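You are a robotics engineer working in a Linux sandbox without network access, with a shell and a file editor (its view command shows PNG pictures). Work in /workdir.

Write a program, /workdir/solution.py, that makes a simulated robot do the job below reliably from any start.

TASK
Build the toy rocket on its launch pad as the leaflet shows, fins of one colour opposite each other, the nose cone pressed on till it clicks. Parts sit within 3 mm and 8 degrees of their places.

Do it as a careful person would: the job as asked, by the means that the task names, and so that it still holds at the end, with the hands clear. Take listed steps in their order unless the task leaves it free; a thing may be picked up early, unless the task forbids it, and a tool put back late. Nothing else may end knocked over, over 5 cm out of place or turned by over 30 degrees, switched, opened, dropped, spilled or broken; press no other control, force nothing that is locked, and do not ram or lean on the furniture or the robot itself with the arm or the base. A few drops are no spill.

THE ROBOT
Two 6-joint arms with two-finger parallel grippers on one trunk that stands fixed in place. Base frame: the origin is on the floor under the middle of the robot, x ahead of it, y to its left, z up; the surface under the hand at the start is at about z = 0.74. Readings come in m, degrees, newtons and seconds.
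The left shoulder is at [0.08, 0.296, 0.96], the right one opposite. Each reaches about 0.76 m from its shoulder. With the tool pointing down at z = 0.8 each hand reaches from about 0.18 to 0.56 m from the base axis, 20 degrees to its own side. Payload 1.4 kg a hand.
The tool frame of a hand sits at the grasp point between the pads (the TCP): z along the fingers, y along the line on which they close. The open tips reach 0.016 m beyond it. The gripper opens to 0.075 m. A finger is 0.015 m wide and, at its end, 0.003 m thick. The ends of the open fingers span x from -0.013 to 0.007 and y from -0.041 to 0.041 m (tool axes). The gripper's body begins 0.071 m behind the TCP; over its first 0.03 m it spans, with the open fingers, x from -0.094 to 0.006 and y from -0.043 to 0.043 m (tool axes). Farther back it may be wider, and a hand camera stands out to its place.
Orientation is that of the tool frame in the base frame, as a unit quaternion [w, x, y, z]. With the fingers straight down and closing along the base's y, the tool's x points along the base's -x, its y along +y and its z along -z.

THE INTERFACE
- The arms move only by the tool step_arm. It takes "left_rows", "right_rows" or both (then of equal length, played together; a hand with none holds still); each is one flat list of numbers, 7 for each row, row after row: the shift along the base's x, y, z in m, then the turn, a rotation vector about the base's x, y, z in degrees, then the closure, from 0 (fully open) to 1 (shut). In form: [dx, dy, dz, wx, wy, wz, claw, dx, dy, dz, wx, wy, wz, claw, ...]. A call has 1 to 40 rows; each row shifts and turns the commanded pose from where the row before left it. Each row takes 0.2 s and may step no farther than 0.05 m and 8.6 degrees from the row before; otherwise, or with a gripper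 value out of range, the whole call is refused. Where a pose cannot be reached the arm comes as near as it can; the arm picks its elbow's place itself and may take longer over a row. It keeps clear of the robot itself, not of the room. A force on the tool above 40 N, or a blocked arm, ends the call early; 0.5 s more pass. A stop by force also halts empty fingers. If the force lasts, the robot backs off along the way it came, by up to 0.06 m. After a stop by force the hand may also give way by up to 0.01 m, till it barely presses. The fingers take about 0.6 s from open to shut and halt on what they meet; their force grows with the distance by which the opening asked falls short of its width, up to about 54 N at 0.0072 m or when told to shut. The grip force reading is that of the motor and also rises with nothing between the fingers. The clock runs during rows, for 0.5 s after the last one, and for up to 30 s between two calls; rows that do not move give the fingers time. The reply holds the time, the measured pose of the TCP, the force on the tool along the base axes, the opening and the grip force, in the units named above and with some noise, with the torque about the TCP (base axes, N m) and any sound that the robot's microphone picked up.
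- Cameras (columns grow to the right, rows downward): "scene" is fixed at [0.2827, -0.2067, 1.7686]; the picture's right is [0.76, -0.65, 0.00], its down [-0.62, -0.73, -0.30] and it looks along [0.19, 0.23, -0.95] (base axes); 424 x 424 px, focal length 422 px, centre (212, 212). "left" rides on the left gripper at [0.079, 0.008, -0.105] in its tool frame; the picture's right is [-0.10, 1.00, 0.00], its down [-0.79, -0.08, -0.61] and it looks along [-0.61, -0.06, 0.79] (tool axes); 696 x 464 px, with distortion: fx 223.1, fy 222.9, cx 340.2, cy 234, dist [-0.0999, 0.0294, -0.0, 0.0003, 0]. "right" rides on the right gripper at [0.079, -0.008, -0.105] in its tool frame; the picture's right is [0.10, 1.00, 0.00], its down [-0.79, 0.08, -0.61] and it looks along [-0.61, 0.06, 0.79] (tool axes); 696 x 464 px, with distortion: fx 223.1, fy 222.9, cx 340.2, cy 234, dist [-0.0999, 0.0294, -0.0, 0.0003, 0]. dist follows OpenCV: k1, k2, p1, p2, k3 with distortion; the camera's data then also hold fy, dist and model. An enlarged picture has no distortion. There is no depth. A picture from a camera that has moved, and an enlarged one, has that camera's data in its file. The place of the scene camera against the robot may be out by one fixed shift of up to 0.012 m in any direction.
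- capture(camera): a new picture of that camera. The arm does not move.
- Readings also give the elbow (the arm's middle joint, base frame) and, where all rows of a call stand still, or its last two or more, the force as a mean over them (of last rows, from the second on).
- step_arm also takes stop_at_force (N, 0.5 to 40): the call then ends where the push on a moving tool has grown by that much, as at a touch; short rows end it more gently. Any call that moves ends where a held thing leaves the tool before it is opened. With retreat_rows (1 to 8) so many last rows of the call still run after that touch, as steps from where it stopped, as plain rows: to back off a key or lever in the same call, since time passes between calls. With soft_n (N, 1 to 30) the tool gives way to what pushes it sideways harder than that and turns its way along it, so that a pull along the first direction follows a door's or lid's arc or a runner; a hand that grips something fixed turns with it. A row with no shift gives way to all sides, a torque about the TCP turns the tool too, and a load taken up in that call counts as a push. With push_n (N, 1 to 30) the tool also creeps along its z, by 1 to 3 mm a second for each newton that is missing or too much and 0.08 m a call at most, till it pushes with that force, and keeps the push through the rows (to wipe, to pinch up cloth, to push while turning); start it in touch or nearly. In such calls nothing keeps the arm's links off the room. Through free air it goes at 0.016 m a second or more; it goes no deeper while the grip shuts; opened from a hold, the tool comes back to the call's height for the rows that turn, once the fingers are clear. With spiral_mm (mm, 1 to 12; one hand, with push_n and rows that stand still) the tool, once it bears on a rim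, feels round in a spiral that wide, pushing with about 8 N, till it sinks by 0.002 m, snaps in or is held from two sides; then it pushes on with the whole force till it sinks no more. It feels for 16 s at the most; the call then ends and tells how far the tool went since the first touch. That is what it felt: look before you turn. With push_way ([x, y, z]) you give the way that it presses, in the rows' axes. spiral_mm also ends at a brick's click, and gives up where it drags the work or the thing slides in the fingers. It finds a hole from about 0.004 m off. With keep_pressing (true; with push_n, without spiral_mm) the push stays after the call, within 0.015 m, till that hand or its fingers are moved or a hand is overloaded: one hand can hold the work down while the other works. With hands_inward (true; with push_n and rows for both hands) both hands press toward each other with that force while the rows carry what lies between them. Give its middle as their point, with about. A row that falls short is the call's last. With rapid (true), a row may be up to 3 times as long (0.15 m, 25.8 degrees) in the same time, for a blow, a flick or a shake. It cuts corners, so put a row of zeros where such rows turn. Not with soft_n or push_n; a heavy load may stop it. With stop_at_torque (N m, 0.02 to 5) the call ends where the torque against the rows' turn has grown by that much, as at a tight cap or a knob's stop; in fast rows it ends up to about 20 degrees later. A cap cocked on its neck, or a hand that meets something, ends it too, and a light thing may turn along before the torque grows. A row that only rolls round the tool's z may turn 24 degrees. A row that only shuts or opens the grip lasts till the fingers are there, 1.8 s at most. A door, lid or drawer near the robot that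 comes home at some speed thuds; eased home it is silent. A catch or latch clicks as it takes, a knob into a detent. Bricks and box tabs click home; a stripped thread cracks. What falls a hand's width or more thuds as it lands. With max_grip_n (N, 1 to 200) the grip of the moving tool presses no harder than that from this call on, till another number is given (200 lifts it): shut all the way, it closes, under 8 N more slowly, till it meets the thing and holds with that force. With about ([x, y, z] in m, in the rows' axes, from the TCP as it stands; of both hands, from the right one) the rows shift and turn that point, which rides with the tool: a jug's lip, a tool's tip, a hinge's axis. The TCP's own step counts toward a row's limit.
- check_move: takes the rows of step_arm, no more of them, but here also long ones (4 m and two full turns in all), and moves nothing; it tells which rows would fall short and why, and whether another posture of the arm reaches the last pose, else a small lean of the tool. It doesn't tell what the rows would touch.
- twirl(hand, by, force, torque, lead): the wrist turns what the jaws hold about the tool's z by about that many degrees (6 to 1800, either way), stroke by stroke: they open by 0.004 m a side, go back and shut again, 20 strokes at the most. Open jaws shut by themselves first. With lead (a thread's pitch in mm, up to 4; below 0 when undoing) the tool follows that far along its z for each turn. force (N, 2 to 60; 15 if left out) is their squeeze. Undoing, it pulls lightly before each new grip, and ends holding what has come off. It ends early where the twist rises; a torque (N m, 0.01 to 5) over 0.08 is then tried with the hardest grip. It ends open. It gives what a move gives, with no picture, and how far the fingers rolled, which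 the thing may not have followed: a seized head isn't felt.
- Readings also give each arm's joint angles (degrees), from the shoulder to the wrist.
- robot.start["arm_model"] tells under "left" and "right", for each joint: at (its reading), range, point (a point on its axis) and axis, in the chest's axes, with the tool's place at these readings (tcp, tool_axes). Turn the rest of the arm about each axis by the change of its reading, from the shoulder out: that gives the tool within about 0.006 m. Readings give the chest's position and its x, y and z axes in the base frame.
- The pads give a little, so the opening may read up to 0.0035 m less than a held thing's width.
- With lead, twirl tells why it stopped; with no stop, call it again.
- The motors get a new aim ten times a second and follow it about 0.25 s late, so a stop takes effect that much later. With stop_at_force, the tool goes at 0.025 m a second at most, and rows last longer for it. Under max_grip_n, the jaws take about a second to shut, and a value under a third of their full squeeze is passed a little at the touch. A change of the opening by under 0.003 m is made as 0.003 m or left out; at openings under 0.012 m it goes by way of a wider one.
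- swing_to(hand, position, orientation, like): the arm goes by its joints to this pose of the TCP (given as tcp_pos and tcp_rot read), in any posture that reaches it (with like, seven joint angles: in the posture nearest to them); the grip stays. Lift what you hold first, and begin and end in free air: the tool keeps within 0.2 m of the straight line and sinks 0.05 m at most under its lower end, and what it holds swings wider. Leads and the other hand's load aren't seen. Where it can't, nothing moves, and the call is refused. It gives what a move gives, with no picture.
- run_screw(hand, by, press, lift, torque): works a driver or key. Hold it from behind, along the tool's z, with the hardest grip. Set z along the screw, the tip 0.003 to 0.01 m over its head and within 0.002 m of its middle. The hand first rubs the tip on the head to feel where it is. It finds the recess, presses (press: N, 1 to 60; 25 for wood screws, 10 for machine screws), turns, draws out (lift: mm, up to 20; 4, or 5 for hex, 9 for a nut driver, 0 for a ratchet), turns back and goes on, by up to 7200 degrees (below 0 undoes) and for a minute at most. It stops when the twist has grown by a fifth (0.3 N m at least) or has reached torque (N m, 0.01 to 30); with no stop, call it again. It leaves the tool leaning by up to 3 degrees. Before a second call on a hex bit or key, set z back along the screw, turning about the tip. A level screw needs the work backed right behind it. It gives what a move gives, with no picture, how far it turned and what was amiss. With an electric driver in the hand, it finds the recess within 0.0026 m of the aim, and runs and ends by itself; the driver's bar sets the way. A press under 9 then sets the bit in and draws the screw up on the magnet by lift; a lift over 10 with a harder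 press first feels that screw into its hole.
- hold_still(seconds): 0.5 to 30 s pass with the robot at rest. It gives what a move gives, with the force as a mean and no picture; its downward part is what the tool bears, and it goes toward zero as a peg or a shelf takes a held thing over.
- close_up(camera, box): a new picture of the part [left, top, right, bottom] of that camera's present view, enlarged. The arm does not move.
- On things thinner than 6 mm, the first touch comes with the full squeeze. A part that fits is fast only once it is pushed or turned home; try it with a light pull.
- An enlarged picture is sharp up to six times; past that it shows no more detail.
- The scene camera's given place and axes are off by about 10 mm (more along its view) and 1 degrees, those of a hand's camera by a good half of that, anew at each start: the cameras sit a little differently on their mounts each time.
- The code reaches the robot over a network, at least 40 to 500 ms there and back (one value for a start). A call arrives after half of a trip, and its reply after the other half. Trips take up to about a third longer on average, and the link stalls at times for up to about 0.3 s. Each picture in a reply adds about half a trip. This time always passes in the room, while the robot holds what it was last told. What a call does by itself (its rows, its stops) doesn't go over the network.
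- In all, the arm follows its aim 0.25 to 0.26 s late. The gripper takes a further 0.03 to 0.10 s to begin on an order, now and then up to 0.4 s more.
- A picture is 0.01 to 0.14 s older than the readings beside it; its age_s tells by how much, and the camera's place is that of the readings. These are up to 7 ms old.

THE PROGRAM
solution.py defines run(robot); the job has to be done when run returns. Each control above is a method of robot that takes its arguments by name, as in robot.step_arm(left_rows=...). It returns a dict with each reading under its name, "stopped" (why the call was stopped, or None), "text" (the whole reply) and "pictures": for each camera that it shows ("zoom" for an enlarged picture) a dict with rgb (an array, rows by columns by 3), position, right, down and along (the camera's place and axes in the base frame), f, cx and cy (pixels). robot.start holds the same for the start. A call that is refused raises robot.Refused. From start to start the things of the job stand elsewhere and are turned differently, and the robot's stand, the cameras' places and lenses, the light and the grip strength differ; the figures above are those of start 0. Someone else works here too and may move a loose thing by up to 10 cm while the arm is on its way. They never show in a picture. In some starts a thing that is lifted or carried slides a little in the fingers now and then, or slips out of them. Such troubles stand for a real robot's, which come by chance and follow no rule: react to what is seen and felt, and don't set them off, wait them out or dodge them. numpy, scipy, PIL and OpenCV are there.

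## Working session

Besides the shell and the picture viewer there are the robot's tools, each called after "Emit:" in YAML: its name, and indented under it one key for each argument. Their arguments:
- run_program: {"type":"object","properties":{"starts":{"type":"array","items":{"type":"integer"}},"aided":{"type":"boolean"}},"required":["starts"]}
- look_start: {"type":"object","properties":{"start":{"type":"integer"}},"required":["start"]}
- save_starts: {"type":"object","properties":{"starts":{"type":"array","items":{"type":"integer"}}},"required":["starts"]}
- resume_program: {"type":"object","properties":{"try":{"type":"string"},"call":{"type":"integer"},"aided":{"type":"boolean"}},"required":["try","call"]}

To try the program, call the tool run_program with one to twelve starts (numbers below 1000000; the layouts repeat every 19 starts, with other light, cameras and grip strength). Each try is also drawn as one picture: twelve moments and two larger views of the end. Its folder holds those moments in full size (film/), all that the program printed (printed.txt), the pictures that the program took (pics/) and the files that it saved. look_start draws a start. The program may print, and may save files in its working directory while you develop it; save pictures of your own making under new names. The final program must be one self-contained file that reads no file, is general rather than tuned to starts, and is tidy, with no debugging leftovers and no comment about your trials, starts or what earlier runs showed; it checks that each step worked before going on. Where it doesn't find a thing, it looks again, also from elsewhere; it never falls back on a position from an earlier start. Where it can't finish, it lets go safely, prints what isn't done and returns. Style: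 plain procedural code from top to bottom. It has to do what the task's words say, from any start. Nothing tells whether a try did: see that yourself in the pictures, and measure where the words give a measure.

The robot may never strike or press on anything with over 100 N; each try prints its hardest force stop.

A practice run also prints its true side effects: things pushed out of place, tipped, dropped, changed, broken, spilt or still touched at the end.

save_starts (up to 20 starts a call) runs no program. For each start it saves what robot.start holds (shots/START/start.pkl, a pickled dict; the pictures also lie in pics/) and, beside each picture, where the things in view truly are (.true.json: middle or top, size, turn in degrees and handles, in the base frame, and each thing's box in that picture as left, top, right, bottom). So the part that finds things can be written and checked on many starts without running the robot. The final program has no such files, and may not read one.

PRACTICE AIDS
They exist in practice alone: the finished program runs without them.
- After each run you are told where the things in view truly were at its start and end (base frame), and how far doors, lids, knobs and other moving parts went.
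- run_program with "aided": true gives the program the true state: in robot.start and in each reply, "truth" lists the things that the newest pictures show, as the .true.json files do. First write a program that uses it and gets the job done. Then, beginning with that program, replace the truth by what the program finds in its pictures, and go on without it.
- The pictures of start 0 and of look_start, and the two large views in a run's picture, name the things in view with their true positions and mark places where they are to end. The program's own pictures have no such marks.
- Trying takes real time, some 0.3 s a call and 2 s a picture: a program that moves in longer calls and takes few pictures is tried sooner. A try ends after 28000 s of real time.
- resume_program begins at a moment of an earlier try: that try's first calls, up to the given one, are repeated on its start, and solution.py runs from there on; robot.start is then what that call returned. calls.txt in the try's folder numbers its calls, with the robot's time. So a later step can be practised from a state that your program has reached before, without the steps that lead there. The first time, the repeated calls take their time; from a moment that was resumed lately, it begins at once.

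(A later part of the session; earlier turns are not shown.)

```bash
cd /workdir/dev && cat p7_fit.py p8_job.py
```

```text
from p6_grip import *


# ---------------------------------------------------------------- fitting one part to another

def sight_joint(room, arm, base, point, extent, both=True):
    """Sees the held part and the part that it goes on in the same pictures, so that their offset is exact.
    The pictures show so many metres round the point, which is in the axes of that part."""
    thing, seat, views = room["things"][arm["holds"]], room["things"][base], []
    shape, seat["sightings"] = thing["shape"], []
    for eye in [other_arm(room, arm)] * both + [arm]:
        thing["T"] = held_pose(arm)
        view = photograph(eye, apply(seat["T"], point), extent)
        T, score = sight(room, view, base, seat["T"])
        if score < GOOD:
            raise Trouble("the %s is not where it was" % base)
        record(room, seat, view, T)
        views.append((view, inv(seat["T"]) @ view["T"]))
    for view, relative in views:
        view["T"] = seat["T"] @ relative
    views, hiders = [view for view, _ in views], hiders_of(room, arm["holds"])
    T, _ = locate(views[0], shape, [centred(arm, shape, held_pose(arm))], 0.011, (0.004, 2), hiders)
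    T, score = fit(views, shape, centred(arm, shape, T), (0.003, 1), (6, 5, 4, 3, 3), hiders, lenient=True)
    for view in views: shown(view, shape, T, score, hiders)  # DEV
    T = nearest_alike(shape, T, held_pose(arm))
    note("  part", score, gap(held_pose(arm), T) / [MM, MM, MM, DEG, DEG, DEG], (inv(tool_pose(arm)) @ T)[:3, 3] * 1e3)  # DEV
    if score < 0.4:
        raise Trouble("the %s doesn't sit in the fingers as it did" % arm["holds"])
    thing["T"], arm["grip"] = T, inv(tool_pose(arm)) @ T


def watch_with_other_hand(room, arm, point):
    """Takes the free hand's camera to look at the point, as squarely across the working hand as it can."""
    helper = other_arm(room, arm)
    yaw = bearing(helper, point)
    set_jaws(helper, 0.02)
    look_from(room, helper, point, yaw + np.clip(wrapped(heading(tool_pose(arm)[:3, 1]) - yaw, 180), -25, 25), 45, 0.24)


def offset_from(arm, T):
    """Where the held thing is, in the axes of this pose."""
    return (inv(T) @ held_pose(arm))[:3, 3]


def off(arm, T):  # DEV
    return np.r_[offset_from(arm, T) * 1e3, turn_vector((inv(T) @ held_pose(arm))[:3, :3]) / DEG].round(2)  # DEV


def rate_of(arm, joint, T):
    """How the held thing moves, in the axes of this pose, for each radian of the joint."""
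    there = tool_pose(arm, arm["q"] + 0.01 * np.eye(6)[joint]) @ arm["grip"]
    return ((inv(T) @ there)[:3, 3] - offset_from(arm, T)) / 0.01


def trim_sideways(arm, mouth, aside):
    """Rolls the wrist, which moves the held thing sideways more finely than any other joint can."""
    wanted = arm["q"][5] + np.clip((aside - offset_from(arm, mouth)[1]) / rate_of(arm, 5, mouth)[1], -4 * DEG, 4 * DEG)
    for count in range(6):
        if abs(arm["q"][5] - wanted) < 0.25 * DEG:
            break
        arm["slack"][int(wanted > arm["q"][5]), 5] += 0.5 * (wanted - arm["q"][5]) * (count > 0)
        follow(arm, [np.r_[arm["q"][:5], wanted]], free=False)
    note("trim", count, "left", (arm["q"][5] - wanted) / DEG)  # DEV


def feel_in(arm, mouth, nudge):
    """Lowers the held thing on the mouth by the shoulder alone. While it bears there, the wrist
    slides it forward, so that its low side catches the edge and it sinks in."""
    height, rate, aims = offset_from(arm, mouth)[2], rate_of(arm, 1, mouth)[2], []
    for step in range(13):
        depth = np.interp(step, [0, 3, 8, 12], [0.001 - height, 0.002, 0.004, 0.008])
        aim = arm["q"] + arm["slack"].mean(0)
        aim[1] += np.ptp(arm["slack"][:, 1]) / 2 - (height + depth) / rate
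        aim[3] -= np.interp(step, [3, 8, 11], [0, nudge, 0]) * DEG
        aims.append(aim)
    q = arm["q"]  # DEV
    play(arm, aims + aims[-1:] * 3)
    note("felt", (arm["q"] - q) / DEG, arm["reply"][arm["side"] + "_ft_force"])  # DEV
    relax(arm)


def thread(room, arm, base, mouth, pitch, short, extent, nudge):
    """Starts the held part into a close fit that has no lead-in. The mouth is in the axes of the base
    part, its x towards the arm. The part comes down pitched and a little short of it."""
    seat, point = room["things"][base], mouth[:3, 3]
    travel(room, arm, carry_to(arm, seat["T"] @ mouth @ pose(ry(pitch), [0.008, 0, 0.018])))
    watch_with_other_hand(room, arm, apply(seat["T"], point))
    sight_joint(room, arm, base, point, extent)
    note("first seen", off(arm, seat["T"] @ mouth))  # DEV
    for aside in (0, 0, 0.4, -0.4, 0, 0.8, -0.8, 0):
        for _ in range(4):
            settle(arm, carry_to(arm, seat["T"] @ mouth @ pose(ry(pitch), [short - 0.001, 0, 0.003])), 0.001, 3)
            relax(arm)
            sight_joint(room, arm, base, point, extent)
            (x, y, z), rate = offset_from(arm, seat["T"] @ mouth), rate_of(arm, 1, seat["T"] @ mouth)
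            note("hover", off(arm, seat["T"] @ mouth), "lands", (x - z * rate[0] / rate[2]) * 1e3)  # DEV
            if abs(y) < 0.002 and 0.0008 < z < 0.005 and abs(x - z * rate[0] / rate[2] - short) < 0.00125:
                break
        trim_sideways(arm, seat["T"] @ mouth, aside * MM)
        feel_in(arm, seat["T"] @ mouth, nudge)
        sight_joint(room, arm, base, point, extent)
        x, y, z = offset_from(arm, seat["T"] @ mouth)
        note("DOWN", arm["holds"], aside, off(arm, seat["T"] @ mouth), arm["reply"][arm["side"] + "_ft_force"])  # DEV
        if z < -0.0015 and np.hypot(x, y) < 0.002:
            return
        glide(arm, shifted(tool_pose(arm), (0.009 - min(z, 0)) * UP), free=False)
    raise Trouble("the %s won't go onto the %s" % (arm["holds"], base))


def slide_down(room, arm, base, mouth, depths):
    """Guides the started part down by stages. Tells whether it has followed."""
    for depth in depths:
        goal = room["things"][base]["T"] @ mouth @ pose(p=-depth * UP)
        glide(arm, carry_to(arm, goal), 0.004, free=False)
        note("slide", depth, off(arm, goal), arm["reply"][arm["side"] + "_ft_force"])  # DEV
        if offset_from(arm, goal)[2] > 0.008:
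            return False
    return True


def bear_down(arm, force, rows=6):
    """Presses straight down, more and more up to this force. Tells whether there was a click."""
    start = arm["q"] + arm["slack"].mean(0)
    lead = pushing(arm, arm["q"], -UP * force)
    lead += np.ptp(arm["slack"], axis=0) / 2 * np.sign(lead) * ramp(np.abs(lead), 0, 2 * DEG)
    play(arm, [start + share * lead for share in eased(rows)] + [start + lead] * 2)
    note("bear", force, arm["reply"][arm["side"] + "_ft_force"], (arm["q"] + arm["slack"].mean(0) - start) / DEG)  # DEV
    return any(sound in arm["reply"]["text"] for sound in ("snap", "click"))
from p7_fit import *


# ---------------------------------------------------------------- the leaflet's steps

PAD_TOP, POST_TOP = 0.0142, 0.085  # over the pad's foot
FLANGE_TOP, RAIL_TOP, TUBE_SEAT, SPIGOT_TOP = 0.0035, 0.0497, 0.0505, 0.0655  # over the hub's foot
CONE_SEAT, TUBE_TOP = 0.0825, 0.094  # over the tube's foot


def place_pad(room):
    """Sets the pad down where both hands can work on it."""
    pad, site = room["things"]["pad"], free_place(room, "pad", 0.056, (0.39, 0.04))
    if holding(room, "pad") or tilt(pad["T"]) > 3 or size(pad["T"][:2, 3] - site[:2]) > 0.025:
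        targets = spun_targets(upright(site))
        grips = top_grips(room, "pad", 0.062, (30, 20, 40, 50))
        put_down(room, holding(room, "pad") or take(room, "pad", grips, 0.0178, 0.05, targets, 200, 3.5), targets)
    if tilt(pad["T"]) > 4:
        raise Trouble("the pad doesn't stand level")


def fasten(room, name, base, height, yaw=0, radius=0):
    """Takes note that the part is mounted on the base part."""
    place = upright(height * UP, yaw) @ pose(p=[radius, 0, 0])
    room["things"][name].update(on=(base, place), raised=room["things"][base]["raised"] + height, sightings=[])
    carry_along(room)


def inspect(room, name, worker):
    """How far a mounted part stands above its place. If neither hand's camera finds it there, it is not mounted."""
    thing = room["things"][name]
    for arm in (other_arm(room, worker), worker):
        if arm is worker or size(tool_pose(arm)[:3, 3] - middle_of(thing)) > 0.22:
            go_home(room, other_arm(room, arm))
            look_from(room, arm, middle_of(thing), bearing(arm, middle_of(thing)) + 35 * (arm is worker and is_fin(thing)), 45, 0.24)
        proud = stands_proud(room, spot(room, arm, thing["on"][0], beside=name), name)
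        if proud < np.inf:
            return proud
    thing.update(on=None, raised=0.0)
    raise Trouble("the %s is not in its place" % name)


def stand_up(room, name, height, width):
    """Sets a part that lies on its side, or stands on its head, on its foot."""
    thing = room["things"][name]
    for _ in range(3):
        if holding(room, name) or tilt(thing["T"]) < 30:
            return
        site = free_place(room, name, 0.04, (0.37, np.clip(thing["T"][1, 3], -0.2, 0.22)))
        grips = side_grips(room, name, height) if tilt(thing["T"]) < 140 else top_grips(room, name, 0.025, (45, 55, -30))
        targets = resting_targets(room, name, site, [ry(0)])
        if plan_grip(room, name, grips, 0.075, targets)[0] > 12:
            targets = resting_targets(room, name, site, [ry(90)], pointing_away)
        put_down(room, take(room, name, grips, width, 0.075, targets), targets)


def pointing_away(arm, T):
    """The cost of a lying part's heading: it is best taken with its head pointing away from the arm."""
    return abs(wrapped(heading(T[:3, 2]) - bearing(arm, T[:3, 3]))) / 15


def slot_way(room):
    """The heading at which a slot faces the right arm."""
    return bearing(room["arms"][1], room["things"]["pad"]["T"][:3, 3]) + 180


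def hub_grips(room):
    hub = room["things"]["hub"]
    return [(abs(wrapped(heading(hub["T"][:3, 0]) + yaw - bearing(arm, hub["T"][:3, 3]))) / 50 + abs(lean - 25) / 20, arm,
             pose(hand_turn(yaw, lean), [0, 0, 0.04])) for arm in room["arms"] for yaw in (0, 90, 180, 270) for lean in (25, 15, 35, 5, -5, -15)]


def mount_hub(room):
    hub, pad = room["things"]["hub"], room["things"]["pad"]
    if not hub["on"]:
        stand_up(room, "hub", 0.036, 0.0415)
        targets = spun_targets(upright(apply(pad["T"], POST_TOP * UP), slot_way(room)), 90)
        arm = holding(room, "hub") or take(room, "hub", hub_grips(room), 0.0439, 0.07, targets)
        target = target_for(room, arm, targets)
        travel(room, arm, carry_to(arm, shifted(target, 0.022 * UP)))
        sight_joint(room, arm, "pad", 0.07 * UP, 0.19, both=False)
        mouth = upright(POST_TOP * UP, heading((inv(pad["T"]) @ target)[:3, 0]))
        settle(arm, carry_to(arm, pad["T"] @ shifted(mouth, 0.005 * UP)), 0.001)
        sight_joint(room, arm, "pad", 0.07 * UP, 0.19, both=False)
        settle(arm, carry_to(arm, pad["T"] @ shifted(mouth, 0.004 * UP)), 0.001)
        if not slide_down(room, arm, "pad", mouth, (0.012, 0.03, 0.05, POST_TOP - PAD_TOP + 0.002)) and offset_from(arm, pad["T"] @ mouth)[2] > -0.02:
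            raise Trouble("the hub won't go onto the post")
        let_go(room, arm, 0.07, 0.05)
        fasten(room, "hub", "pad", PAD_TOP, heading((inv(pad["T"]) @ hub["T"])[:3, 0]))
        room["worker"] = arm
    arm = room["worker"]
    look_from(room, arm, middle_of(hub), bearing(arm, middle_of(hub)), 30, 0.22)
    view = spot(room, arm, "pad", beside="hub")
    T, score = sight(room, view, "hub", hub["T"])
    note("hub on pad", (inv(pad["T"]) @ T)[:3, 3] * 1e3)  # DEV
    if score < GOOD or size((inv(pad["T"]) @ T)[:3, 3] - PAD_TOP * UP) > 0.005:
        hub.update(on=None, raised=0.0)
        raise Trouble("the hub is not down on the pad")
    record(room, hub, view, T)


def slot_angle(room, slot):
    """How far the hub has to turn for this slot to face the right arm."""
    return wrapped(slot_way(room) - heading(room["things"]["hub"]["T"][:3, 0]) - 90 * slot)


def plan_turn(room, angle):
    """The best way (cost, arm, grip, sweep) to turn the hub by its spigot through this angle, or half of it."""
    hub, best = room["things"]["hub"], (np.inf, None, None, 0)
    centre, level = hub["T"][:3, 3], turn_onto(hub["T"][:3, 2], UP) @ hub["T"][:3, :3]
    for arm in room["arms"]:
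        for sweep in (angle, angle - 360 * np.sign(angle), angle / 2):
            for aside, lean in [(aside, lean) for aside in (0, -20, 20) for lean in (13, 3)]:
                grip = pose(level.T @ hand_turn(bearing(arm, centre) + aside - sweep / 2, lean), [0, 0, SPIGOT_TOP + 0.004])
                cost = abs(sweep) / 90 + abs(aside) / 40 + (arm is room["arms"][0]) + (lean < 10) + 5 * (abs(sweep) < abs(angle))
                for share, back in ((0, 0), (0, 0.06), (0.5, 0), (1, 0), (1, 0.03)):
                    if cost < best[0]:
                        cost += strain(room, arm, turned(backed(hub["T"] @ grip, back), rz(share * sweep), centre), 0.045, rocket_parts(room))
                best = min(best, (cost, arm, grip, sweep), key=lambda b: b[0])
    note("turn hub", best[0], best[1] and best[1]["side"], best[3])  # DEV
    return best


def present_slot(room, slot):
    """Turns the hub on the post till this slot faces the right arm."""
    hub = room["things"]["hub"]
    for _ in range(4):
        if abs(slot_angle(room, slot)) < 12:
            return
        _, arm, grip, sweep = plan_turn(room, slot_angle(room, slot))
        if arm is None:
            break
        close_on(room, arm, "hub", grip, 0.029, 0.045, 20)
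        start, centre, path = shifted(tool_pose(arm), 0.001 * UP), apply(hub["T"], SPIGOT_TOP * UP), [arm["q"]]
        for share in eased(int(abs(sweep) / 5) + 3):
            q = joints_for(arm, turned(start, rz(share * sweep), centre), path[-1])
            path.append(path[-1] if q is None else q)
        follow(arm, path[1:], free=False)
        let_go(room, arm, 0.045, 0.03)
        spot(room, arm, "hub")
        note("turned; off by", slot_angle(room, slot))  # DEV
    raise Trouble("the hub won't turn")


def slot_for(room, name):
    """The slot opposite the other fin of this colour, or else the free one that is nearest to hand."""
    things = room["things"]
    taken = {round(heading(fin["on"][1][:3, 0]) / 90) % 4: fin["shape"]["paint"] for fin in riders_of(room, things["hub"])}
    return min((slot for slot in range(4) if slot not in taken),
               key=lambda slot: (taken.get((slot + 2) % 4) != things[name]["shape"]["paint"], abs(slot_angle(room, slot))))


def fin_grips(room):
    return [(abs(lean - 35) / 10, room["arms"][1], pose(hand_turn(180, lean), [0.028 - lean * 1e-4, 0, 0.032]))
            for lean in (35, 25, 45, 17)]


def mount_fin(room, name):
    arm = room["arms"][1]
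    if name not in rocket_parts(room):
        slot = slot_for(room, name)
        if not arm["holds"]:
            present_slot(room, slot)
            take(room, name, fin_grips(room), 0.004, 0.022)
        mouth = upright(RAIL_TOP * UP, 90 * slot) @ pose(p=[0.01645, 0, 0])
        thread(room, arm, "hub", mouth, -4, 0.001, 0.115, 3)
        slide_down(room, arm, "hub", mouth, (0.015, 0.027, 0.038, RAIL_TOP - FLANGE_TOP + 0.002))
        let_go(room, arm, 0.022)
        fasten(room, name, "hub", FLANGE_TOP, 90 * slot, 0.01645)
    press_home(room, name, arm, fin_grips(room), 0.004, 0.022, (5, 9))


def press_home(room, name, worker, grips, width, opening, forces):
    """Checks that the mounted part is all the way down, and presses it there if it is not."""
    for _ in range(3):
        if inspect(room, name, worker) < 0.0016:
            return
        _, worker, grip = plan_grip(room, name, grips, opening)
        if worker is None:
            break
        close_on(room, worker, name, grip, width, opening, 200)
        for force in forces:
            bear_down(worker, force)
        let_go(room, worker, opening)
    raise Trouble("the %s won't go all the way down" % name)


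def tube_grips(room):
    return top_grips(room, "tube", 0.078, (28, 20, 36))


def mount_tube(room):
    hub = room["things"]["hub"]
    if not room["things"]["tube"]["on"]:
        stand_up(room, "tube", 0.068, 0.043)
        targets = spun_targets(upright(apply(hub["T"], SPIGOT_TOP * UP)), 5)
        arm = room["worker"] = holding(room, "tube") or take(room, "tube", tube_grips(room), 0.043, 0.07, targets)
        arm["grip"] = arm["grip"] @ pose(rz(heading(inv(arm["grip"])[:3, 1]) + 90))
        mouth = upright(SPIGOT_TOP * UP, heading((inv(hub["T"]) @ target_for(room, arm, targets))[:3, 0]))
        thread(room, arm, "hub", mouth, 7, 0.0025, 0.16, 4)
        slide_down(room, arm, "hub", mouth, (0.007, SPIGOT_TOP - TUBE_SEAT + 0.004))
        let_go(room, arm, 0.07)
        fasten(room, "tube", "hub", TUBE_SEAT)
    press_home(room, "tube", room["worker"], tube_grips(room), 0.043, 0.07, (8, 16, 24))


def take_cone(room, targets):
    """Takes the cone so that it can be brought to the targets. If it lies awkwardly, it is turned first."""
    cone = room["things"]["cone"]
    for last in (False, False, True):
        grips = side_grips(room, "cone", 0.027) if tilt(cone["T"]) > 45 else top_grips(room, "cone", 0.03, (25, 35, 15))
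        if last or plan_grip(room, "cone", grips, 0.075, targets)[0] < 8:
            return take(room, "cone", grips, 0.042, 0.075, targets)
        site = free_place(room, "cone", 0.04, (0.35, 0.22))
        handier = resting_targets(room, "cone", site, [ry(103)], pointing_away)
        put_down(room, take(room, "cone", grips, 0.042, 0.075, handier), handier)


def mount_cone(room):
    tube = room["things"]["tube"]
    targets = spun_targets(upright(apply(tube["T"], (TUBE_TOP - 0.005) * UP)))
    arm = holding(room, "cone") or take_cone(room, targets)
    mouth = upright(TUBE_TOP * UP, heading((inv(tube["T"]) @ target_for(room, arm, targets))[:3, 0]))
    travel(room, arm, carry_to(arm, tube["T"] @ shifted(mouth, 0.025 * UP)))
    watch_with_other_hand(room, arm, apply(tube["T"], mouth[:3, 3]))
    sight_joint(room, arm, "tube", mouth[:3, 3], 0.17)
    note("first seen", off(arm, tube["T"] @ mouth))  # DEV
    for _ in range(5):
        for _ in range(4):
            settle(arm, carry_to(arm, tube["T"] @ shifted(mouth, 0.004 * UP)), 0.0008, 3)
            sight_joint(room, arm, "tube", mouth[:3, 3], 0.17)
            note("hover", off(arm, tube["T"] @ mouth))  # DEV
            if size(offset_from(arm, tube["T"] @ mouth)[:2]) < 0.002:
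                break
        slide_down(room, arm, "tube", mouth, (0.006, 0.014))
        relax(arm)
        sight_joint(room, arm, "tube", mouth[:3, 3], 0.17)
        note("DOWN cone", off(arm, tube["T"] @ mouth))  # DEV
        if offset_from(arm, tube["T"] @ mouth)[2] < -0.005:
            let_go(room, arm, 0.075, 0.05)
            return fasten(room, "cone", "tube", CONE_SEAT)
        glide(arm, shifted(tool_pose(arm), 0.012 * UP), free=False)
    raise Trouble("the cone won't go into the tube")


def press_cone(room):
    """Puts the cone in the tube and presses it from above, harder and harder till it clicks."""
    if not room["things"]["cone"]["on"]:
        mount_cone(room)
    for _ in range(3):
        _, arm, grip = plan_grip(room, "cone", top_grips(room, "cone", 0.03, (25, 15, 35, 45)), 0.07)
        if arm is None:
            break
        close_on(room, arm, "cone", grip, 0.042, 0.07, 200)
        clicked = any(bear_down(arm, force) for force in (8, 14, 20, 26, 31, 35))
        let_go(room, arm, 0.075, 0.05)
        if inspect(room, "cone", arm) < (0.0018 if clicked else 0.0008):
            return
    raise Trouble("the cone won't click")


# ---------------------------------------------------------------- the job

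def free_hands(room):
    """After a trouble: lets go of mounted parts, lifts the others clear, and finds out whether they are still held."""
    for arm in room["arms"]:
        name = arm["holds"]
        relax(arm)
        if name in rocket_parts(room)[1:]:
            let_go(room, arm, min(0.075, arm["width"] + 0.02))
        elif name and arm["width"] < 0.0012:
            room["things"][name]["T"], arm["holds"], arm["lift"] = None, None, 0.0
        near = clearance(room, arm, arm["q"], load=load_of(room, arm)) < 0.02
        if near and tool_line(arm, arm["q"], shifted(tool_pose(arm), 0.05 * UP)):
            glide(arm, shifted(tool_pose(arm), 0.05 * UP), 0.007, free=False)
        if arm["holds"]:
            see_held(room, arm)
        else:
            set_jaws(arm, 0.075 if not near else max(arm["width"], 0.022))


def look_again(room):
    free_hands(room)
    survey(room)
    if room["things"]["hub"]["on"]:
        find_fins(room)


def attempt(room, step, *arguments):
    """Tries the step a few times, and looks at everything anew in between. Tells whether it is done."""
    for count in range(6):
        try:
            if count:
                look_again(room)
            step(room, *arguments)
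            return True
        except (Trouble, room["arms"][0]["robot"].Refused) as trouble:
            print("Trouble:", trouble)
            note("TROUBLE", trouble)  # DEV
    return False


def clear_hands(room):
    """Sets down whatever is still held and takes the hands away."""
    for arm in room["arms"]:
        name = arm["holds"]
        if name in rocket_parts(room)[1:]:
            let_go(room, arm, min(0.075, arm["width"] + 0.02))
        elif name:
            site = free_place(room, name, 0.05, (0.37, 0.2 * side_of(arm)))
            put_down(room, arm, resting_targets(room, name, site, [slant for slant, _ in room["things"][name]["shape"]["rests"][:2]]))
    for arm in sorted(room["arms"], key=lambda arm: -tool_pose(arm)[2, 3]):
        go_home(room, arm)


def run(robot):
    room = new_room(robot)
    steps = [("finding the parts", survey), ("setting the pad down", place_pad), ("the hub", mount_hub), ("finding the fins", find_fins),
             *(("the " + name, mount_fin, name) for name in FINS), ("the body tube", mount_tube), ("the nose cone", press_cone)]
    room, steps = resumed(robot, room, steps)  # DEV
    while steps and attempt(room, *steps[0][1:]):
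        steps.pop(0)
        checkpoint(room, str(10 - len(steps)))  # DEV
    attempt(room, clear_hands)
    print("Not done: " + ", ".join(step[0] for step in steps) if steps else "The rocket is built.")
```

```bash
cd /workdir/dev && cat p1_vision.py dbg.py b.sh l.sh v.py o2.py
```

```text
from p0_base import *


# ---------------------------------------------------------------- shapes of the parts (mm)
# A shape is a set of convex solids and of points along its edges. An edge point holds its place,
# its direction, the paint that borders it and the side on which that paint lies.

def new_shape(paint, folds, rests, wobble=0.6, **more):
    """folds: how many turns about its axis look alike (0: all); rests: the slants it can rest at."""
    yaws = [np.arange(0, 360 / folds if folds else 1, 22.5) if abs(slant[2, 2]) > 0.9 else np.arange(0, 360, 15) for slant in rests]
    return dict(dict(paint=paint, sign=paint, folds=folds, round=folds == 0, rests=list(zip(rests, yaws)), wobble=wobble,
                     stands=True, solids=[], corners=[], limbs=[], edges=[]), **more)


def add_solid(shape, corners):
    corners = np.asarray(corners, float) * MM
    hull = ConvexHull(corners)
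    shape["solids"].append(np.unique(np.round(hull.equations, 7), axis=0))
    shape["corners"].append(corners[hull.vertices])


def add_line(shape, a, b, spacing=1.6):
    a, b = np.array(a, float), np.array(b, float)
    count = max(2, round(size(b - a) / spacing + 0.013))
    for s in np.arange(1, count + 1) / (count + 1):
        shape["edges"].append(((a + s * (b - a)) * MM, unit(b - a), shape["paint"], np.zeros(3)))


def add_circle(shape, r, z, paint=None, side=(0, 0), count=64):
    for a in np.arange(count) * 2 * np.pi / count:
        c, s = np.cos(a), np.sin(a)
        shape["edges"].append((np.array([r * c, r * s, z]) * MM, np.array([-s, c, 0]),
                               paint or shape["paint"], np.array([side[0] * c, side[0] * s, side[1]])))


def add_turned(shape, profile):
    """A convex solid of revolution from (radius, height) pairs."""
    a = np.arange(20) * np.pi / 10
    add_solid(shape, np.vstack([np.c_[r * np.cos(a), r * np.sin(a), z + 0 * a] for r, z in profile]))
    for (r0, z0), (r1, z1) in zip(profile, profile[1:]):
        count = max(1, round((z1 - z0) / 1.6 + 0.013))
        for s in (np.arange(count) + 0.5) / count:
            shape["limbs"].append([(r0 + s * (r1 - r0)) * MM, (z0 + s * (z1 - z0)) * MM, (r1 - r0) / (z1 - z0)])


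def block(xs, ys, zs):
    return np.array([[x, y, z] for x in xs for y in ys for z in zs], float)


def finished(shape):
    shape["points"], shape["ways"], shape["paints"], shape["sides"] = map(np.array, zip(*shape["edges"]))
    corners = np.vstack(shape["corners"])
    shape["middle"] = (corners.min(0) + corners.max(0)) / 2
    shape["reach"] = np.linalg.norm(corners - shape["middle"], axis=1).max()
    shape.setdefault("mark", shape["middle"])
    shape["skin"] = corners[ConvexHull(corners).vertices]
    return shape


def hub_shape(rf=24.1, zf=3.53, rb=16.13, zs=49.7, rs=14.46, ri=9.8, ro=21.93, wi=4.41, wo=6.27, rl=19.77, wg=2.43, rk=16.1, H=65.45):
    shape = new_shape("orange", 4, [ry(0), ry(90) @ rz(45), ry(90), ry(180)])
    for r, lo, hi in ((rf, 0, zf), (rb, zf, zs), (rs, zs, H)):
        add_turned(shape, [(r, lo), (r, hi)])
    for r, z in ((rf - .1, 0.1), (rf - .1, zf - .1), (rs - .1, H - .1), (ri, H)):
        add_circle(shape, r, z)
    for quarter in range(4):
        R = rz(90 * quarter)
        add_solid(shape, block((12, rk), (-wi, wi), (zf, zs)) @ R.T)
        for s in (-1, 1):
            add_solid(shape, block((13, ro), (s * wi, s * wo), (zf, zs)) @ R.T)
            add_solid(shape, block((rl, ro), (s * wg, s * wo), (zf, zs)) @ R.T)
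            rail = [(15, wo), (ro, wo), (ro, wg), (rl, wg), (rl, wi), (rk, wi), (rk, 0)]
            for (x0, y0), (x1, y1) in zip(rail, rail[1:]):
                add_line(shape, R @ [x0, s * y0, zs], R @ [x1, s * y1, zs])
            for x, y in rail[1:3]:
                add_line(shape, R @ [x, s * y, zf], R @ [x, s * y, zs], 2.2)
    return finished(shape)


def fin_shape(paint, L=44, H=45, h1=16, l1=14, t=2, th=3, w=4):
    shape = new_shape(paint, 1, [rx(0), rx(90), rx(-90)], 2, stands=False)
    blade = [(th, 0), (L, 0), (L, h1), (l1, H), (th, H)]
    add_solid(shape, [[x, y, z] for x, z in blade + [(1, 0), (1, H)] for y in (-t, t)])
    add_solid(shape, block((0, th), (-w, w), (0, H)))
    for s in (-1, 1):
        for (x0, z0), (x1, z1) in zip(blade, blade[1:]):
            add_line(shape, [x0, s * t, z0], [x1, s * t, z1], 1)
        for x in (0, th):
            add_line(shape, [x, s * w, 0], [x, s * w, H], 1)
        for z in (0, H):
            add_line(shape, [0, s * w, z], [th, s * w, z], 0.8)
            add_line(shape, [th, s * t, z], [th, s * w, z], 0.8)
    for x, half, z in [(0, w, 0), (0, w, H)] + [(x, t, z) for x, z in blade[1:4]]:
        add_line(shape, [x, -half, z], [x, half, z], 0.8)
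    return finished(shape)


def pad_shape(R=55.7, z1=8.05, z2=14.2, r2=48.7, rp=8.9, z3=81.85, rt=7.0, ra=41.75, rb=45.9, H=85.05):
    shape = new_shape("", 0, [rx(0)], 0.4, sign="yellow", mark=UP * z2 * MM)
    add_turned(shape, [(R, 0), (R, z1), (r2, z2)])
    add_turned(shape, [(rp, z2), (rp, z3), (rt, H)])
    for r, z in ((R, 0), (R, z1), (rt, H), (rp, z3)):
        add_circle(shape, r, z, count=int(20 + r))
    add_circle(shape, ra, z2 + 0.2, "yellow", (1, 0), 90)
    add_circle(shape, rb, z2 + 0.2, "yellow", (-1, 0), 90)
    return finished(shape)


def tube_shape(r=21.55, ri=14.98, a=62.2, b=64.95, c=69.2, d=82.95, H=94.0):
    shape = new_shape("", 0, [ry(0), ry(90), ry(180)], sign="red", mark=UP * (c + d) / 2 * MM)
    add_turned(shape, [(r, 0), (r, H)])
    for z in (0, H):
        add_circle(shape, r, z)
        add_circle(shape, ri, z)
    for paint, lo, hi in (("blue", a, b), ("red", c, d)):
        add_circle(shape, r + 0.1, lo, paint, (0, 1))
        add_circle(shape, r + 0.1, hi, paint, (0, -1))
    shape["bands"] = [("red", c * MM, d * MM)]
    return finished(shape)


def cone_shape(rs=14.5, rc=13.0, zc=1.5, zs=11.9, r=21.1, H=66.3, r1=21.15, r2=20.35, r3=18.45, r4=15.85, r5=13.0, r6=9.45, r7=5.3, r8=2.1):
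    shape = new_shape("red", 0, [ry(0), ry(103)], 2)
    add_turned(shape, [(rc, 0), (rs, zc), (rs, zs)])
    add_turned(shape, [(r, zs), (r1, 22), (r2, 32), (r3, 41), (r4, 49), (r5, 55), (r6, 60), (r7, 63.5), (r8, H - 0.5)])
    for radius, z in ((rc, 0), (r, zs)):
        add_circle(shape, radius, z)
    return finished(shape)


@lru_cache(maxsize=None)
def fingers_shape(opening, x0=5.3, a0=-5.9, a1=-19.4, a2=-26.9, a3=-41.5, t0=2.8, t1=5.5, t2=7.6, t3=17.6, z1=0.8, z2=-11.5, z3=-35.3):
    shape = new_shape("dark", 1, [])
    levels = [(16, a0, t0), (z1, a1, t1), (z2, a2, t2), (z3, a3, t3), (-52, -90, 34)]
    for s in (-1, 1):
        rings = [[(x0, s * w, z), (x0, s * (w + t), z), (x, s * (w + t), z), (x, s * w, z)]
                 for z, x, t in levels for w in [opening / MM / 2]]
        for level, (near, far) in enumerate(zip(rings, rings[1:])):
            add_solid(shape, near + far)
            for corner in (1, 3) if level < 3 else ():
                add_line(shape, near[corner], far[corner], 0.8 + 0.5 * level)
        add_line(shape, rings[0][0], rings[0][1], 0.25)
        add_line(shape, rings[0][0], rings[0][3], 0.8)
    return finished(shape)


def holder_shape(a=70, b=28, t=4, x0=-11.5, x1=11.5, y0=2.3, y1=7.3, H=14):
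    shape = new_shape("tan", 2, [rx(0)], 0.8, mark=UP * t * MM)
    boxes = [((-b, b), (-a, a), (0, t))]
    boxes += [((x0, x1), (y + s * y0, y + s * y1), (t, H)) for y in (-54, -18, 18, 54) for s in (-1, 1)]
    for xs, ys, zs in boxes:
        add_solid(shape, block(xs, ys, zs))
        for z in zs[zs[0] > 0:]:
            for x in xs:
                add_line(shape, [x, ys[0], z], [x, ys[1], z], 2.5)
            for y in ys:
                add_line(shape, [xs[0], y, z], [xs[1], y, z], 2.5)
    return finished(shape)


# ---------------------------------------------------------------- seeing a shape in a picture

PAINTS = {"orange": (6, 10, 25, 31, 0.38, 0.55), "red": (-22, -14, 7, 11, 0.38, 0.55),
          "yellow": (31, 37, 64, 74, 0.42, 0.58), "tan": (15, 21, 35, 41, 0.24, 0.34),
          "blue": (-175, -160, -115, -95, 0.22, 0.40), "green": (58, 75, 170, 185, 0.10, 0.20)}


def paint_share(rgb, paint):
    """From 0 to 1: how surely each pixel shows this paint."""
    hue, sat, val = np.moveaxis(cv2.cvtColor(rgb.astype(np.float32), cv2.COLOR_RGB2HSV), -1, 0)
    if paint == "dark":
        return ramp(val, 100, 55) * ramp(sat, 0.6, 0.45)
    h0, h1, h2, h3, s0, s1 = PAINTS[paint]
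    hue = (h1 + h2) / 2 + wrapped(hue - (h1 + h2) / 2)
    return ramp(hue, h0, h1) * ramp(hue, h3, h2) * ramp(sat, s0, s1) * ramp(sat * val, 6, 14)


def project(view, points):
    q = apply(inv(view["T"]), points)
    return q[..., :2] / np.maximum(q[..., 2:], 0.005) * view["f"] + view["c"]


def ray(view, uv):
    return view["T"][:3, :3] @ unit(np.r_[(np.asarray(uv) - view["c"]) / view["f"], 1])


def blocked(solids, eye, points, far=1.0, slack=8e-5):
    """Which of the rays from the eye to the points (or beyond) run into one of the solids."""
    hit = np.zeros(len(points), bool)
    for planes in solids:
        rate = (points - eye) @ planes[:, :3].T
        at = -(planes[:, :3] @ eye + planes[:, 3] + slack) / np.where(np.abs(rate) < 1e-12, 1e-12, rate)
        hit |= np.where(rate < 0, at, 0).max(1).clip(0) < np.where(rate >= 0, at, far).min(1).clip(None, far)
    return hit


def outline(shape, eye):
    """The shape's edge points, with those of its curved sides as seen from the eye."""
    points, ways, paints, sides = (shape[k] for k in ("points", "ways", "paints", "sides"))
    if shape["limbs"]:
        r, z, slope = np.array(shape["limbs"] * 2).T
        cos = (r + slope * (eye[2] - z)) / max(size(eye[:2]), 1e-6)
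        a = heading(eye) * DEG + np.arccos(np.clip(cos, -1, 1)) * np.repeat([-1, 1], len(r) // 2)
        r = r * (np.abs(cos) < 1)
        colour = np.full(len(r), shape["paint"], "U8")
        for paint, lo, hi in shape.get("bands", ()):
            colour[(z > lo) & (z < hi)] = paint
        points = np.vstack([points, np.c_[r * np.cos(a), r * np.sin(a), z]])
        ways = np.vstack([ways, unit(np.c_[slope * np.cos(a), slope * np.sin(a), np.ones(len(r))])])
        paints, sides = np.r_[paints, colour], np.vstack([sides, np.zeros((len(r), 3))])
    return points, ways, paints, sides


def seen_edges(view, shape, T, hiders=()):
    """The edge points that this view can see, each with the way out of its paint."""
    eye = apply(inv(T), view["T"][:3, 3])
    points, ways, paints, sides = outline(shape, eye)
    out = np.cross(ways, unit(points - eye))
    keep = ~blocked(shape["solids"], eye, points) & (np.linalg.norm(out, axis=1) > 0.2)
    for other, place in hiders:
        keep &= ~blocked(other["solids"], apply(inv(place), view["T"][:3, 3]), apply(inv(place) @ T, points))
    points, ways, paints, sides, out = points[keep], ways[keep], paints[keep], sides[keep], unit(out[keep])
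    ahead, behind = (blocked(shape["solids"], eye, points + s * out, 9, 0) for s in (7e-4, -7e-4))
    facing = np.sum(out * sides, axis=1)
    rim = (ahead != behind) & ~sides.any(axis=1)
    out[np.where(rim, ahead, facing > 0)] *= -1
    paints = np.where(rim | (np.abs(facing) > 0.15), paints, "")
    return dict(index=np.nonzero(keep)[0], points=points, out=out, paints=paints, rim=rim)


def in_picture(view, edges, T):
    """Pixel places of the edge points, and the pixel directions out of their paint."""
    uv = project(view, apply(T, edges["points"]))
    return uv, unit(project(view, apply(T, edges["points"] + 1e-4 * edges["out"])) - uv)


def find_edges(view, edges, T, span, lenient):
    """Looks across each edge for the real one: its offset in pixels and how sure it is.
    A lenient look also takes edges that lack the right paint."""
    uv, out = in_picture(view, edges, T)
    steps = np.arange(-span - 3, span + 4)
    strips = 0
    for along in (-1.5, 0, 1.5):
        grid = (uv[:, None] + out[:, None] * steps[:, None] + along * out[:, None, ::-1] * [-1, 1]).astype(np.float32)
        strips = strips + cv2.remap(view["rgb"], grid[..., 0], grid[..., 1], cv2.INTER_LINEAR,
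                                    borderMode=cv2.BORDER_REPLICATE) / 3
    slope = np.linalg.norm(strips[:, 2:] - strips[:, :-2], axis=2)[:, 1:-1]
    middle = slope[:, 1:-1]
    contrast = middle / (strips[:, 3:-3].mean(2) + 25)
    sure = (middle >= slope[:, 2:]) * (middle > slope[:, :-2]) * np.sqrt(ramp(contrast, 0.04, 0.3))
    for paint in set(edges["paints"]) - {""}:
        rows = edges["paints"] == paint
        share = paint_share(strips[rows], paint)
        sure[rows] *= ramp(np.maximum(share[:, :-6], share[:, 1:-5]) - share[:, 6:], 0.05, 0.5).clip(0.6 * lenient)
    best = (sure * np.exp(-(steps[3:-3] / (span + 1)) ** 2)).argmax(1)
    rows = np.arange(len(best))
    a, b, c = slope[rows, best], slope[rows, best + 1], slope[rows, best + 2]
    offset = best - span + np.clip(0.5 * (a - c) / np.minimum(a - 2 * b + c, -1e-6), -0.5, 0.5)
    inside = np.all((uv > 3) & (uv < np.array(view["rgb"].shape[1::-1]) - 4), axis=1)
    return offset, sure[rows, best] * inside, out


def fit(views, shape, start, spread, spans=(14, 10, 7, 5, 4, 3, 3), hiders=(), lenient=False):
    """Moves the shape from its start pose till its edges lie on those in the views. The spread
    (metres, degrees) says how far off that pose may be. Gives the pose and the share
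    of the edges that were found."""
    T = start
    trust = np.diag(np.repeat([1 / spread[0], 1 / (spread[1] * DEG)], 3)) ** 2
    for round_, span in enumerate(spans):
        if round_ in (0, len(spans) // 2, len(spans) - 1):
            sets = [seen_edges(view, shape, T, hiders) for view in views]
        centre = apply(T, shape["middle"])
        rates, offsets, weights, counts = [], [], [], []
        for view, edges in zip(views, sets):
            if not len(edges["points"]):
                continue
            offset, sure, out = find_edges(view, edges, T, span, lenient)
            points = apply(T, edges["points"])
            q = apply(inv(view["T"]), points)
            rate = np.c_[out, -np.sum(out * q[:, :2], axis=1) / q[:, 2]] * view["f"] / q[:, 2:] @ view["T"][:3, :3].T
            count = np.where(edges["paints"] != "", 1, np.where(edges["rim"], 0.7, 0.3))
            rates.append(np.c_[rate, np.cross(points - centre, rate)])
            offsets.append(offset)
            weights.append(sure * count ** (3 if span > 7 else 1))
            counts.append(count)
        if not rates:
            return T, 0.0
        J, offset, weight, count = map(np.concatenate, (rates, offsets, weights, counts))
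        pull = np.r_[apply(start, shape["middle"]) - centre, gap(T, start)[3:]]
        x = np.zeros(6)
        for _ in range(5):
            w = weight / (1 + ((offset - J @ x) / (0.35 * span)) ** 2) ** 2 / (0.6 * span) ** 2
            x = np.linalg.solve(J.T @ (J * w[:, None]) + trust, J.T @ (w * offset) + trust @ pull)
        T = shifted(turned(T, turn(x[3:]), centre), x[:3])
    found = np.sum(count * ramp(weight / count, 0.1, 0.5) * ramp(np.abs(offset - J @ x), 2, 1))
    return T, found / count.sum()


def slide_over(view, shape, T, limit, hiders=()):
    """Slides the shape across the view, by up to the limit (m), to where its paints match best."""
    edges = seen_edges(view, shape, T, hiders)
    if not np.any(edges["paints"] != ""):
        return 0.0, T
    eye, centre = view["T"][:3, 3], apply(T, shape["middle"])
    n = int(np.clip(limit * view["f"] / apply(inv(view["T"]), centre)[2] / 4, 2, 70))
    uv, out = in_picture(view, edges, T)
    total = np.zeros((2 * n + 1, 2 * n + 1), np.float32)
    for paint in set(edges["paints"]) - {""}:
        if paint not in view["maps"]:
            small = cv2.resize(paint_share(view["rgb"], paint), None, fx=0.25, fy=0.25, interpolation=cv2.INTER_AREA)
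            view["maps"][paint] = cv2.copyMakeBorder(cv2.GaussianBlur(small, (0, 0), 1), *[200] * 4, cv2.BORDER_CONSTANT)
        share, rows = view["maps"][paint], edges["paints"] == paint
        sides = [np.round((uv[rows] - 1.5) / 4 + s * out[rows]).astype(int) + 200 - n for s in (-1.3, 1.8)]
        for (u0, v0), (u1, v1) in zip(*np.clip(sides, 0, np.array(share.shape[::-1]) - 2 * n - 1)):
            total += (share[v0:v0 + 2 * n + 1, u0:u0 + 2 * n + 1] - share[v1:v1 + 2 * n + 1, u1:u1 + 2 * n + 1]).clip(0)
    v, u = np.mgrid[-n:n + 1, -n:n + 1]
    total *= (1 - 0.25 * (u * u + v * v) / n ** 2) / np.sum(edges["paints"] != "")
    best = total.argmax()
    way = ray(view, project(view, centre) + 4 * np.array([u.flat[best], v.flat[best]]))
    return float(total.flat[best]), shifted(T, eye + way * size(centre - eye) - centre)


def locate(view, shape, guesses, limit, spread, hiders=(), keep=3):
    """The best fit of the shape near any of the guessed poses."""
    eye, slid = view["T"][:3, 3], []
    for T in guesses:
        way = unit(apply(T, shape["middle"]) - eye)
        depths = (0,) if limit < 0.012 else (-0.5 * limit, 0, 0.5 * limit)
        slid.append(sorted((slide_over(view, shape, shifted(T, way * d), limit, hiders) for d in depths),
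                           key=lambda s: -s[0]))
    starts = [T for _, T in sorted((s for group in slid for s in group[:2]), key=lambda s: -s[0])[:keep]]
    return max((fit([view], shape, T, spread, hiders=hiders) for T in starts), key=lambda f: f[1])


def refit(view, shape, T, spread, hiders, spans=(14, 10, 7, 5, 4, 3, 3)):
    """Fits once more. Edges that lack their paint, as in gloss or shadow, count half in the score."""
    T, strict = fit([view], shape, T, spread, spans, hiders)
    T, lenient = fit([view], shape, T, spread, (3, 3), hiders, lenient=True)
    return T, (strict + lenient) / 2
import pickle, time, os, traceback
np.set_printoptions(precision=3,suppress=True,linewidth=220)
DBG=dict(n=0,calls=0,truth={},t0=time.time(),views=[],room=None,clock=0)
def note(*a):
    with open('out.txt','a') as f: f.write('[%d|%d] '%(DBG['calls'],DBG['n'])+' '.join(('%.3g'%x if isinstance(x,float) else str(np.round(x,3 if np.abs(x).max()<1.2 else 1)) if isinstance(x,np.ndarray) and x.size else str(x)) for x in a)+'\n')
class Spy:
    Refused=None
    def __init__(s,r):
        s.r=r;s.start=r.start;s.Refused=r.Refused;s.take(r.start)
    def take(s,r):
        for t in r.get('truth') or []:
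            DBG['truth'].setdefault(t['name'],[]).append((DBG['calls'],t))
    def __getattr__(s,k):
        def f(**kw):
            r=getattr(s.r,k)(**kw);DBG['calls']+=1;s.take(r)
            extra=[l for l in r['text'].split('\n') if not l.startswith(('left_','right_','clock','chest')) and 'times; it has' not in l and 'joints allow' not in l and 'head pan' not in l]
            if extra or r.get('stopped'):note('  >>',k,{a:b for a,b in kw.items() if 'rows' not in a},r.get('stopped'),extra)
            if k=='close_up':DBG['pic']=r['pictures']['zoom']
            return r
        return f
def _draw(v,m,T,img,hiders=(),col=None):
    e=seen_edges(v,m,T,hiders)
    if len(e['points']):
        uv,n=in_picture(v,e,T)
        for (x,y),p,r in zip(uv.clip(-99,999),e['paints'],e['rim']): cv2.circle(img,(int(x*16),int(y*16)),14,col or ((255,255,255) if p else (255,0,255) if r else (0,255,255)),-1,cv2.LINE_AA,4)
_photograph=photograph
def photograph(arm,*a,**k):
    v=_photograph(arm,*a,**k);DBG['n']+=1;v['n']=DBG['n'];v['raw']=DBG['pic']['rgb'];v['drawn']=v['raw'].copy()
    os.makedirs('v',exist_ok=True);cv2.imwrite('v/%03d.jpg'%v['n'],v['raw'][...,::-1],[1,92])
    DBG['views'].append(dict(n=v['n'],call=DBG['calls'],side=arm['side'],f=v['f'],c=v['c'],T=v['T'],q=v['q'],tool=tool_pose(arm),width=arm['width'],fits=[]))
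    return v
def shown(v,shape,T,score,hiders=()):
    _draw(v,shape,T,v['drawn'],hiders);v['k']=v.get('k',0)+1
    cv2.putText(v['drawn'],'%d %s %.2f'%(v['n'],shape['sign'],score),(5,24*v['k']),0,.75,(255,255,0),2)
    cv2.imwrite('v/%03d.jpg'%v['n'],v['drawn'][...,::-1],[1,92])
    DBG['views'][v['n']-1]['fits'].append((shape['sign'],shape['reach'],v['T'].copy(),T,score))
_play=play
def play(arm,aims,**k):
    _play(arm,aims,**k);r=arm['reply'];h=arm['side']
    DBG.setdefault('plays',[]).append(dict(call=DBG['calls'],side=h,aim=arm['aim'].copy(),q=arm['q'].copy(),w=np.r_[r.get(h+'_mean force',r[h+'_ft_force']),r[h+'_wrist_torque']],J=chain(arm,arm['q'])[1],holds=arm['holds'],clock=r['clock']))
    return r
NAMES={'pad':'launch pad','hub':'fin hub','tube':'rocket body tube','cone':'nose cone','holder':'fin holder'}
def versus(room):
    for n,t in room['things'].items():
        if t['T'] is None: note('   ',n,'not found');continue
        L=DBG['truth'].get(NAMES.get(n,n.split()[-2:][0]+' rocket fin'))
        c=middle_of(t)
        if not L: note('   ',n,c,tilt(t['T']));continue
        tr=min((x for k,x in L if k==L[-1][0]),key=lambda x:size(c-x['centre']))
        note('   ',n,c,'err',(c-tr['centre'])*1e3,'tilt',tilt(t['T']),tr['tilt'],'yaw',heading(t['T'][:3,0]),tr['yaw'],'n',len(t['sightings']))
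    for a in room['arms']:note('   ',a['side'],a['errors'][:6]/DEG,a['errors'][6:9]*1e3,a['errors'][9:]/DEG,'slack',a['slack'].ravel()/DEG)
    note('    floor',room['floor']*1e3-700,'far',room['far'],'cpu',time.process_time())
def checkpoint(room,tag):
    r=dict(room);r['wide']=[];robot=room['arms'][0]['robot']
    keep=[(a['reply'],a['lens']) for a in room['arms']]
    for a in room['arms']:
        a['robot']=None;a['reply']={k:v for k,v in a['reply'].items() if k!='pictures'}
    pickle.dump((r,DBG['calls'],DBG['n']),open('ck_%s.pkl'%tag,'wb'))
    for a in room['arms']:a['robot']=robot
    note('CHECKPOINT',tag,DBG['calls'])
def restore(robot,path):
    room,DBG['calls'],DBG['n0']=pickle.load(open('/workdir/runs/'+path,'rb'))
    for a in room['arms']:a['robot']=robot
    return room
_run=run
def run(robot):
    try:_run(Spy(robot))
    except Exception:note(traceback.format_exc());print(traceback.format_exc()[-600:])
    pickle.dump(dict(views=DBG['views'],truth=DBG['truth'],plays=DBG.get('plays')),open('dbg.pkl','wb'));note('END',time.time()-DBG['t0'],time.process_time())
RESUME=None
def resumed(robot,room,steps):
    return (room,steps) if not RESUME else (restore(robot,'%s/ck_%d.pkl'%RESUME),steps[RESUME[1]:])
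cd /workdir/dev && python3 build.py p0_base.py p1_vision.py p2_arm.py p3_room.py p4_look.py p5_survey.py "$@" dbg.py && python3 -c "
import sys;sys.path.insert(0,'/workdir');import solution" && rm -rf /workdir/__pycache__
# usage: l.sh RUN from to [grep -v pattern]
awk -F'[][|]' -v a=$2 -v b=$3 '$2>=a && $2<=b' /workdir/runs/$1/out.txt | grep -v "${4:-^$}" | sed 's/  */ /g; s/\[ /[/g' | cut -c1-${W:-150}
import sys,glob,cv2
sys.path.insert(0,'/workdir/dev')
from mont import sheet
d=glob.glob('/workdir/runs/%s*'%sys.argv[1])[0];F=sorted(glob.glob(d+'/v/*.jpg'));N=[]
for a in sys.argv[4:]:
    if ':' in a:
        i,j=a.split(':');i=int(i);N+=F[i-(i>0):(int(j) if j else None)]
    else:N.append(F[int(a)-(int(a)>0)])
sheet([cv2.imread(f)[...,::-1] for f in N],int(sys.argv[2]),scale=float(sys.argv[3]))
import sys,glob,pickle
from p5_survey import *
from mont import sheet
np.set_printoptions(precision=2,suppress=True,linewidth=200)
def load(run,n):
    d=glob.glob('/workdir/runs/%s*'%run)[0];F=sorted(glob.glob(d+'/pics/*zoom*.png'));D=pickle.load(open(d+'/dbg.pkl','rb'))['views']
    v=D[n-1];im=cv2.imread(F[n-1-len(D)])[...,::-1]
    return dict(rgb=cv2.GaussianBlur(im.astype(np.float32),(0,0),0.8),raw=im.copy(),maps={},f=v['f'],c=v['c'],T=v['T'],tool=v['tool'],width=v['width'],fits=v['fits'])
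def draw(v,m,T,hiders=(),img=None):
    img=v['raw'].copy() if img is None else img;e=seen_edges(v,m,T,hiders);uv,_=in_picture(v,e,T)
    for (x,y),p in zip(uv.clip(-99,999),e['paints']): cv2.circle(img,(int(x*16),int(y*16)),14,(255,255,255) if p else (0,255,255),-1,cv2.LINE_AA,4)
    return img
def room_of(run,tag):
    return pickle.load(open(glob.glob('/workdir/runs/%s*'%run)[0]+'/ck_%s.pkl'%tag,'rb'))[0]
if __name__=='__main__':
    ims=[]
    for run,ck,n in (('014_start0','014_start0',56),('015','014_start0',16),('014_start9','014_start9',51),('014_start9','014_start9',52)):
        v=load(run,n);r=room_of(ck,'hub');h=r['things']['holder'];hid=[(t['shape'],t['T']) for k,t in r['things'].items() if 'fin' in k]
        T,s=locate(v,holder_shape(),[h['T']],0.014,(0.01,2),hid);T,s=fit([v],holder_shape(),T,(0.01,2),hiders=hid);print(s);ims.append(draw(v,holder_shape(),T,hid))
    sheet(ims,2,scale=1.2)
```

```bash
cd /workdir && for s in 1 13 9 16; do echo == $s; grep -h ">>" runs/018_start$s/out.txt | sed 's/  */ /g' | cut -c1-330 | grep -v "max_grip_n': [0-9]*} None \['sound\|heard" | head -14; done
```

```text
== 1
[73|47] >> step_arm {} stopped in row 9 (left hand): the held thing left the tool; the commanded pose is now the measured one ['stopped in row 9 (left hand): the held thing left the tool; the commanded pose is now the measured one']
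[195|88] >> step_arm {} None ["left hand out of reach, approached as far as the arm can: row 11 (row 11: the arm would meet the robot's body; short by 0.004 m and 1.0 degrees)"]
[293|113] >> step_arm {} None ['left hand out of reach, approached as far as the arm can: row 7 (row 7: joint 4 at its end (1 is at the shoulder); short by 0.009 m and 0.0 degrees)']
[294|113] >> step_arm {} None ['left hand out of reach, approached as far as the arm can: row 1 (row 1: joint 4 at its end (1 is at the shoulder); short by 0.038 m and 6.0 degrees)']
[458|145] >> step_arm {} None ["left hand out of reach, approached as far as the arm can: row 16 (row 16: the arm would meet the robot's body; short by 0.014 m and 2.0 degrees)"]
[521|158] >> step_arm {} None ["left hand out of reach, approached as far as the arm can: row 15 (row 15: the arm would meet the robot's body; short by 0.005 m and 1.0 degrees)"]
[576|171] >> step_arm {} None ['left hand out of reach, approached as far as the arm can: row 5 (row 5: joint 4 at its end (1 is at the shoulder); short by 0.012 m and 0.0 degrees)']
[577|171] >> step_arm {} None ['left hand out of reach, approached as far as the arm can: row 1 (row 1: joint 4 at its end (1 is at the shoulder); short by 0.021 m and 2.0 degrees)']
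[653|191] >> step_arm {} None ["left hand out of reach, approached as far as the arm can: row 17 (row 17: the arm would meet the robot's body; short by 0.005 m and 1.0 degrees)"]
== 13
[392|132] >> step_arm {} stopped in row 7 (left hand): the held thing left the tool; the commanded pose is now the measured one ['stopped in row 7 (left hand): the held thing left the tool; the commanded pose is now the measured one']
== 9
== 16
[93|60] >> step_arm {} None ["right hand out of reach, approached as far as the arm can: row 1 (row 1: the arm would meet the robot's body; short by 0.003 m and 1.0 degrees)"]
[94|60] >> step_arm {} None ["right hand out of reach, approached as far as the arm can: row 1 (row 1: the arm would meet the robot's body; short by 0.005 m and 0.0 degrees)"]
[105|60] >> step_arm {} None ['right hand out of reach, approached as far as the arm can: row 1 (row 1: joint 4 at its end (1 is at the shoulder); short by 0.009 m and 1.0 degrees)']
[126|68] >> step_arm {} None ["right hand out of reach, approached as far as the arm can: row 4 (row 4: the arm would meet the robot's body; short by 0.008 m and 1.0 degrees)"]
[218|104] >> step_arm {} None ["right hand out of reach, approached as far as the arm can: row 1 (row 1: the arm would meet the robot's body; short by 0.016 m and 3.0 degrees)"]
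[325|143] >> step_arm {} None ['right hand out of reach, approached as far as the arm can: row 4 (row 4: joint 4 at its end (1 is at the shoulder); short by 0.007 m and 0.0 degrees)']
[328|144] >> step_arm {} None ['right hand out of reach, approached as far as the arm can: row 4 (row 4: joint 6 at its end (1 is at the shoulder); short by 0.009 m and 4.0 degrees)']
[335|144] >> step_arm {} None ['right hand out of reach, approached as far as the arm can: row 1 (row 1: joint 6 at its end (1 is at the shoulder); short by 0.007 m and 3.0 degrees)']
[338|144] >> step_arm {} None ['right hand out of reach, approached as far as the arm can: row 1 (row 1: joint 4 at its end (1 is at the shoulder); short by 0.02 m and 5.0 degrees)']
[340|144] >> step_arm {} None ['right hand out of reach, approached as far as the arm can: row 1 (row 1: joint 4 at its end (1 is at the shoulder); short by 0.003 m and 2.0 degrees)']
```

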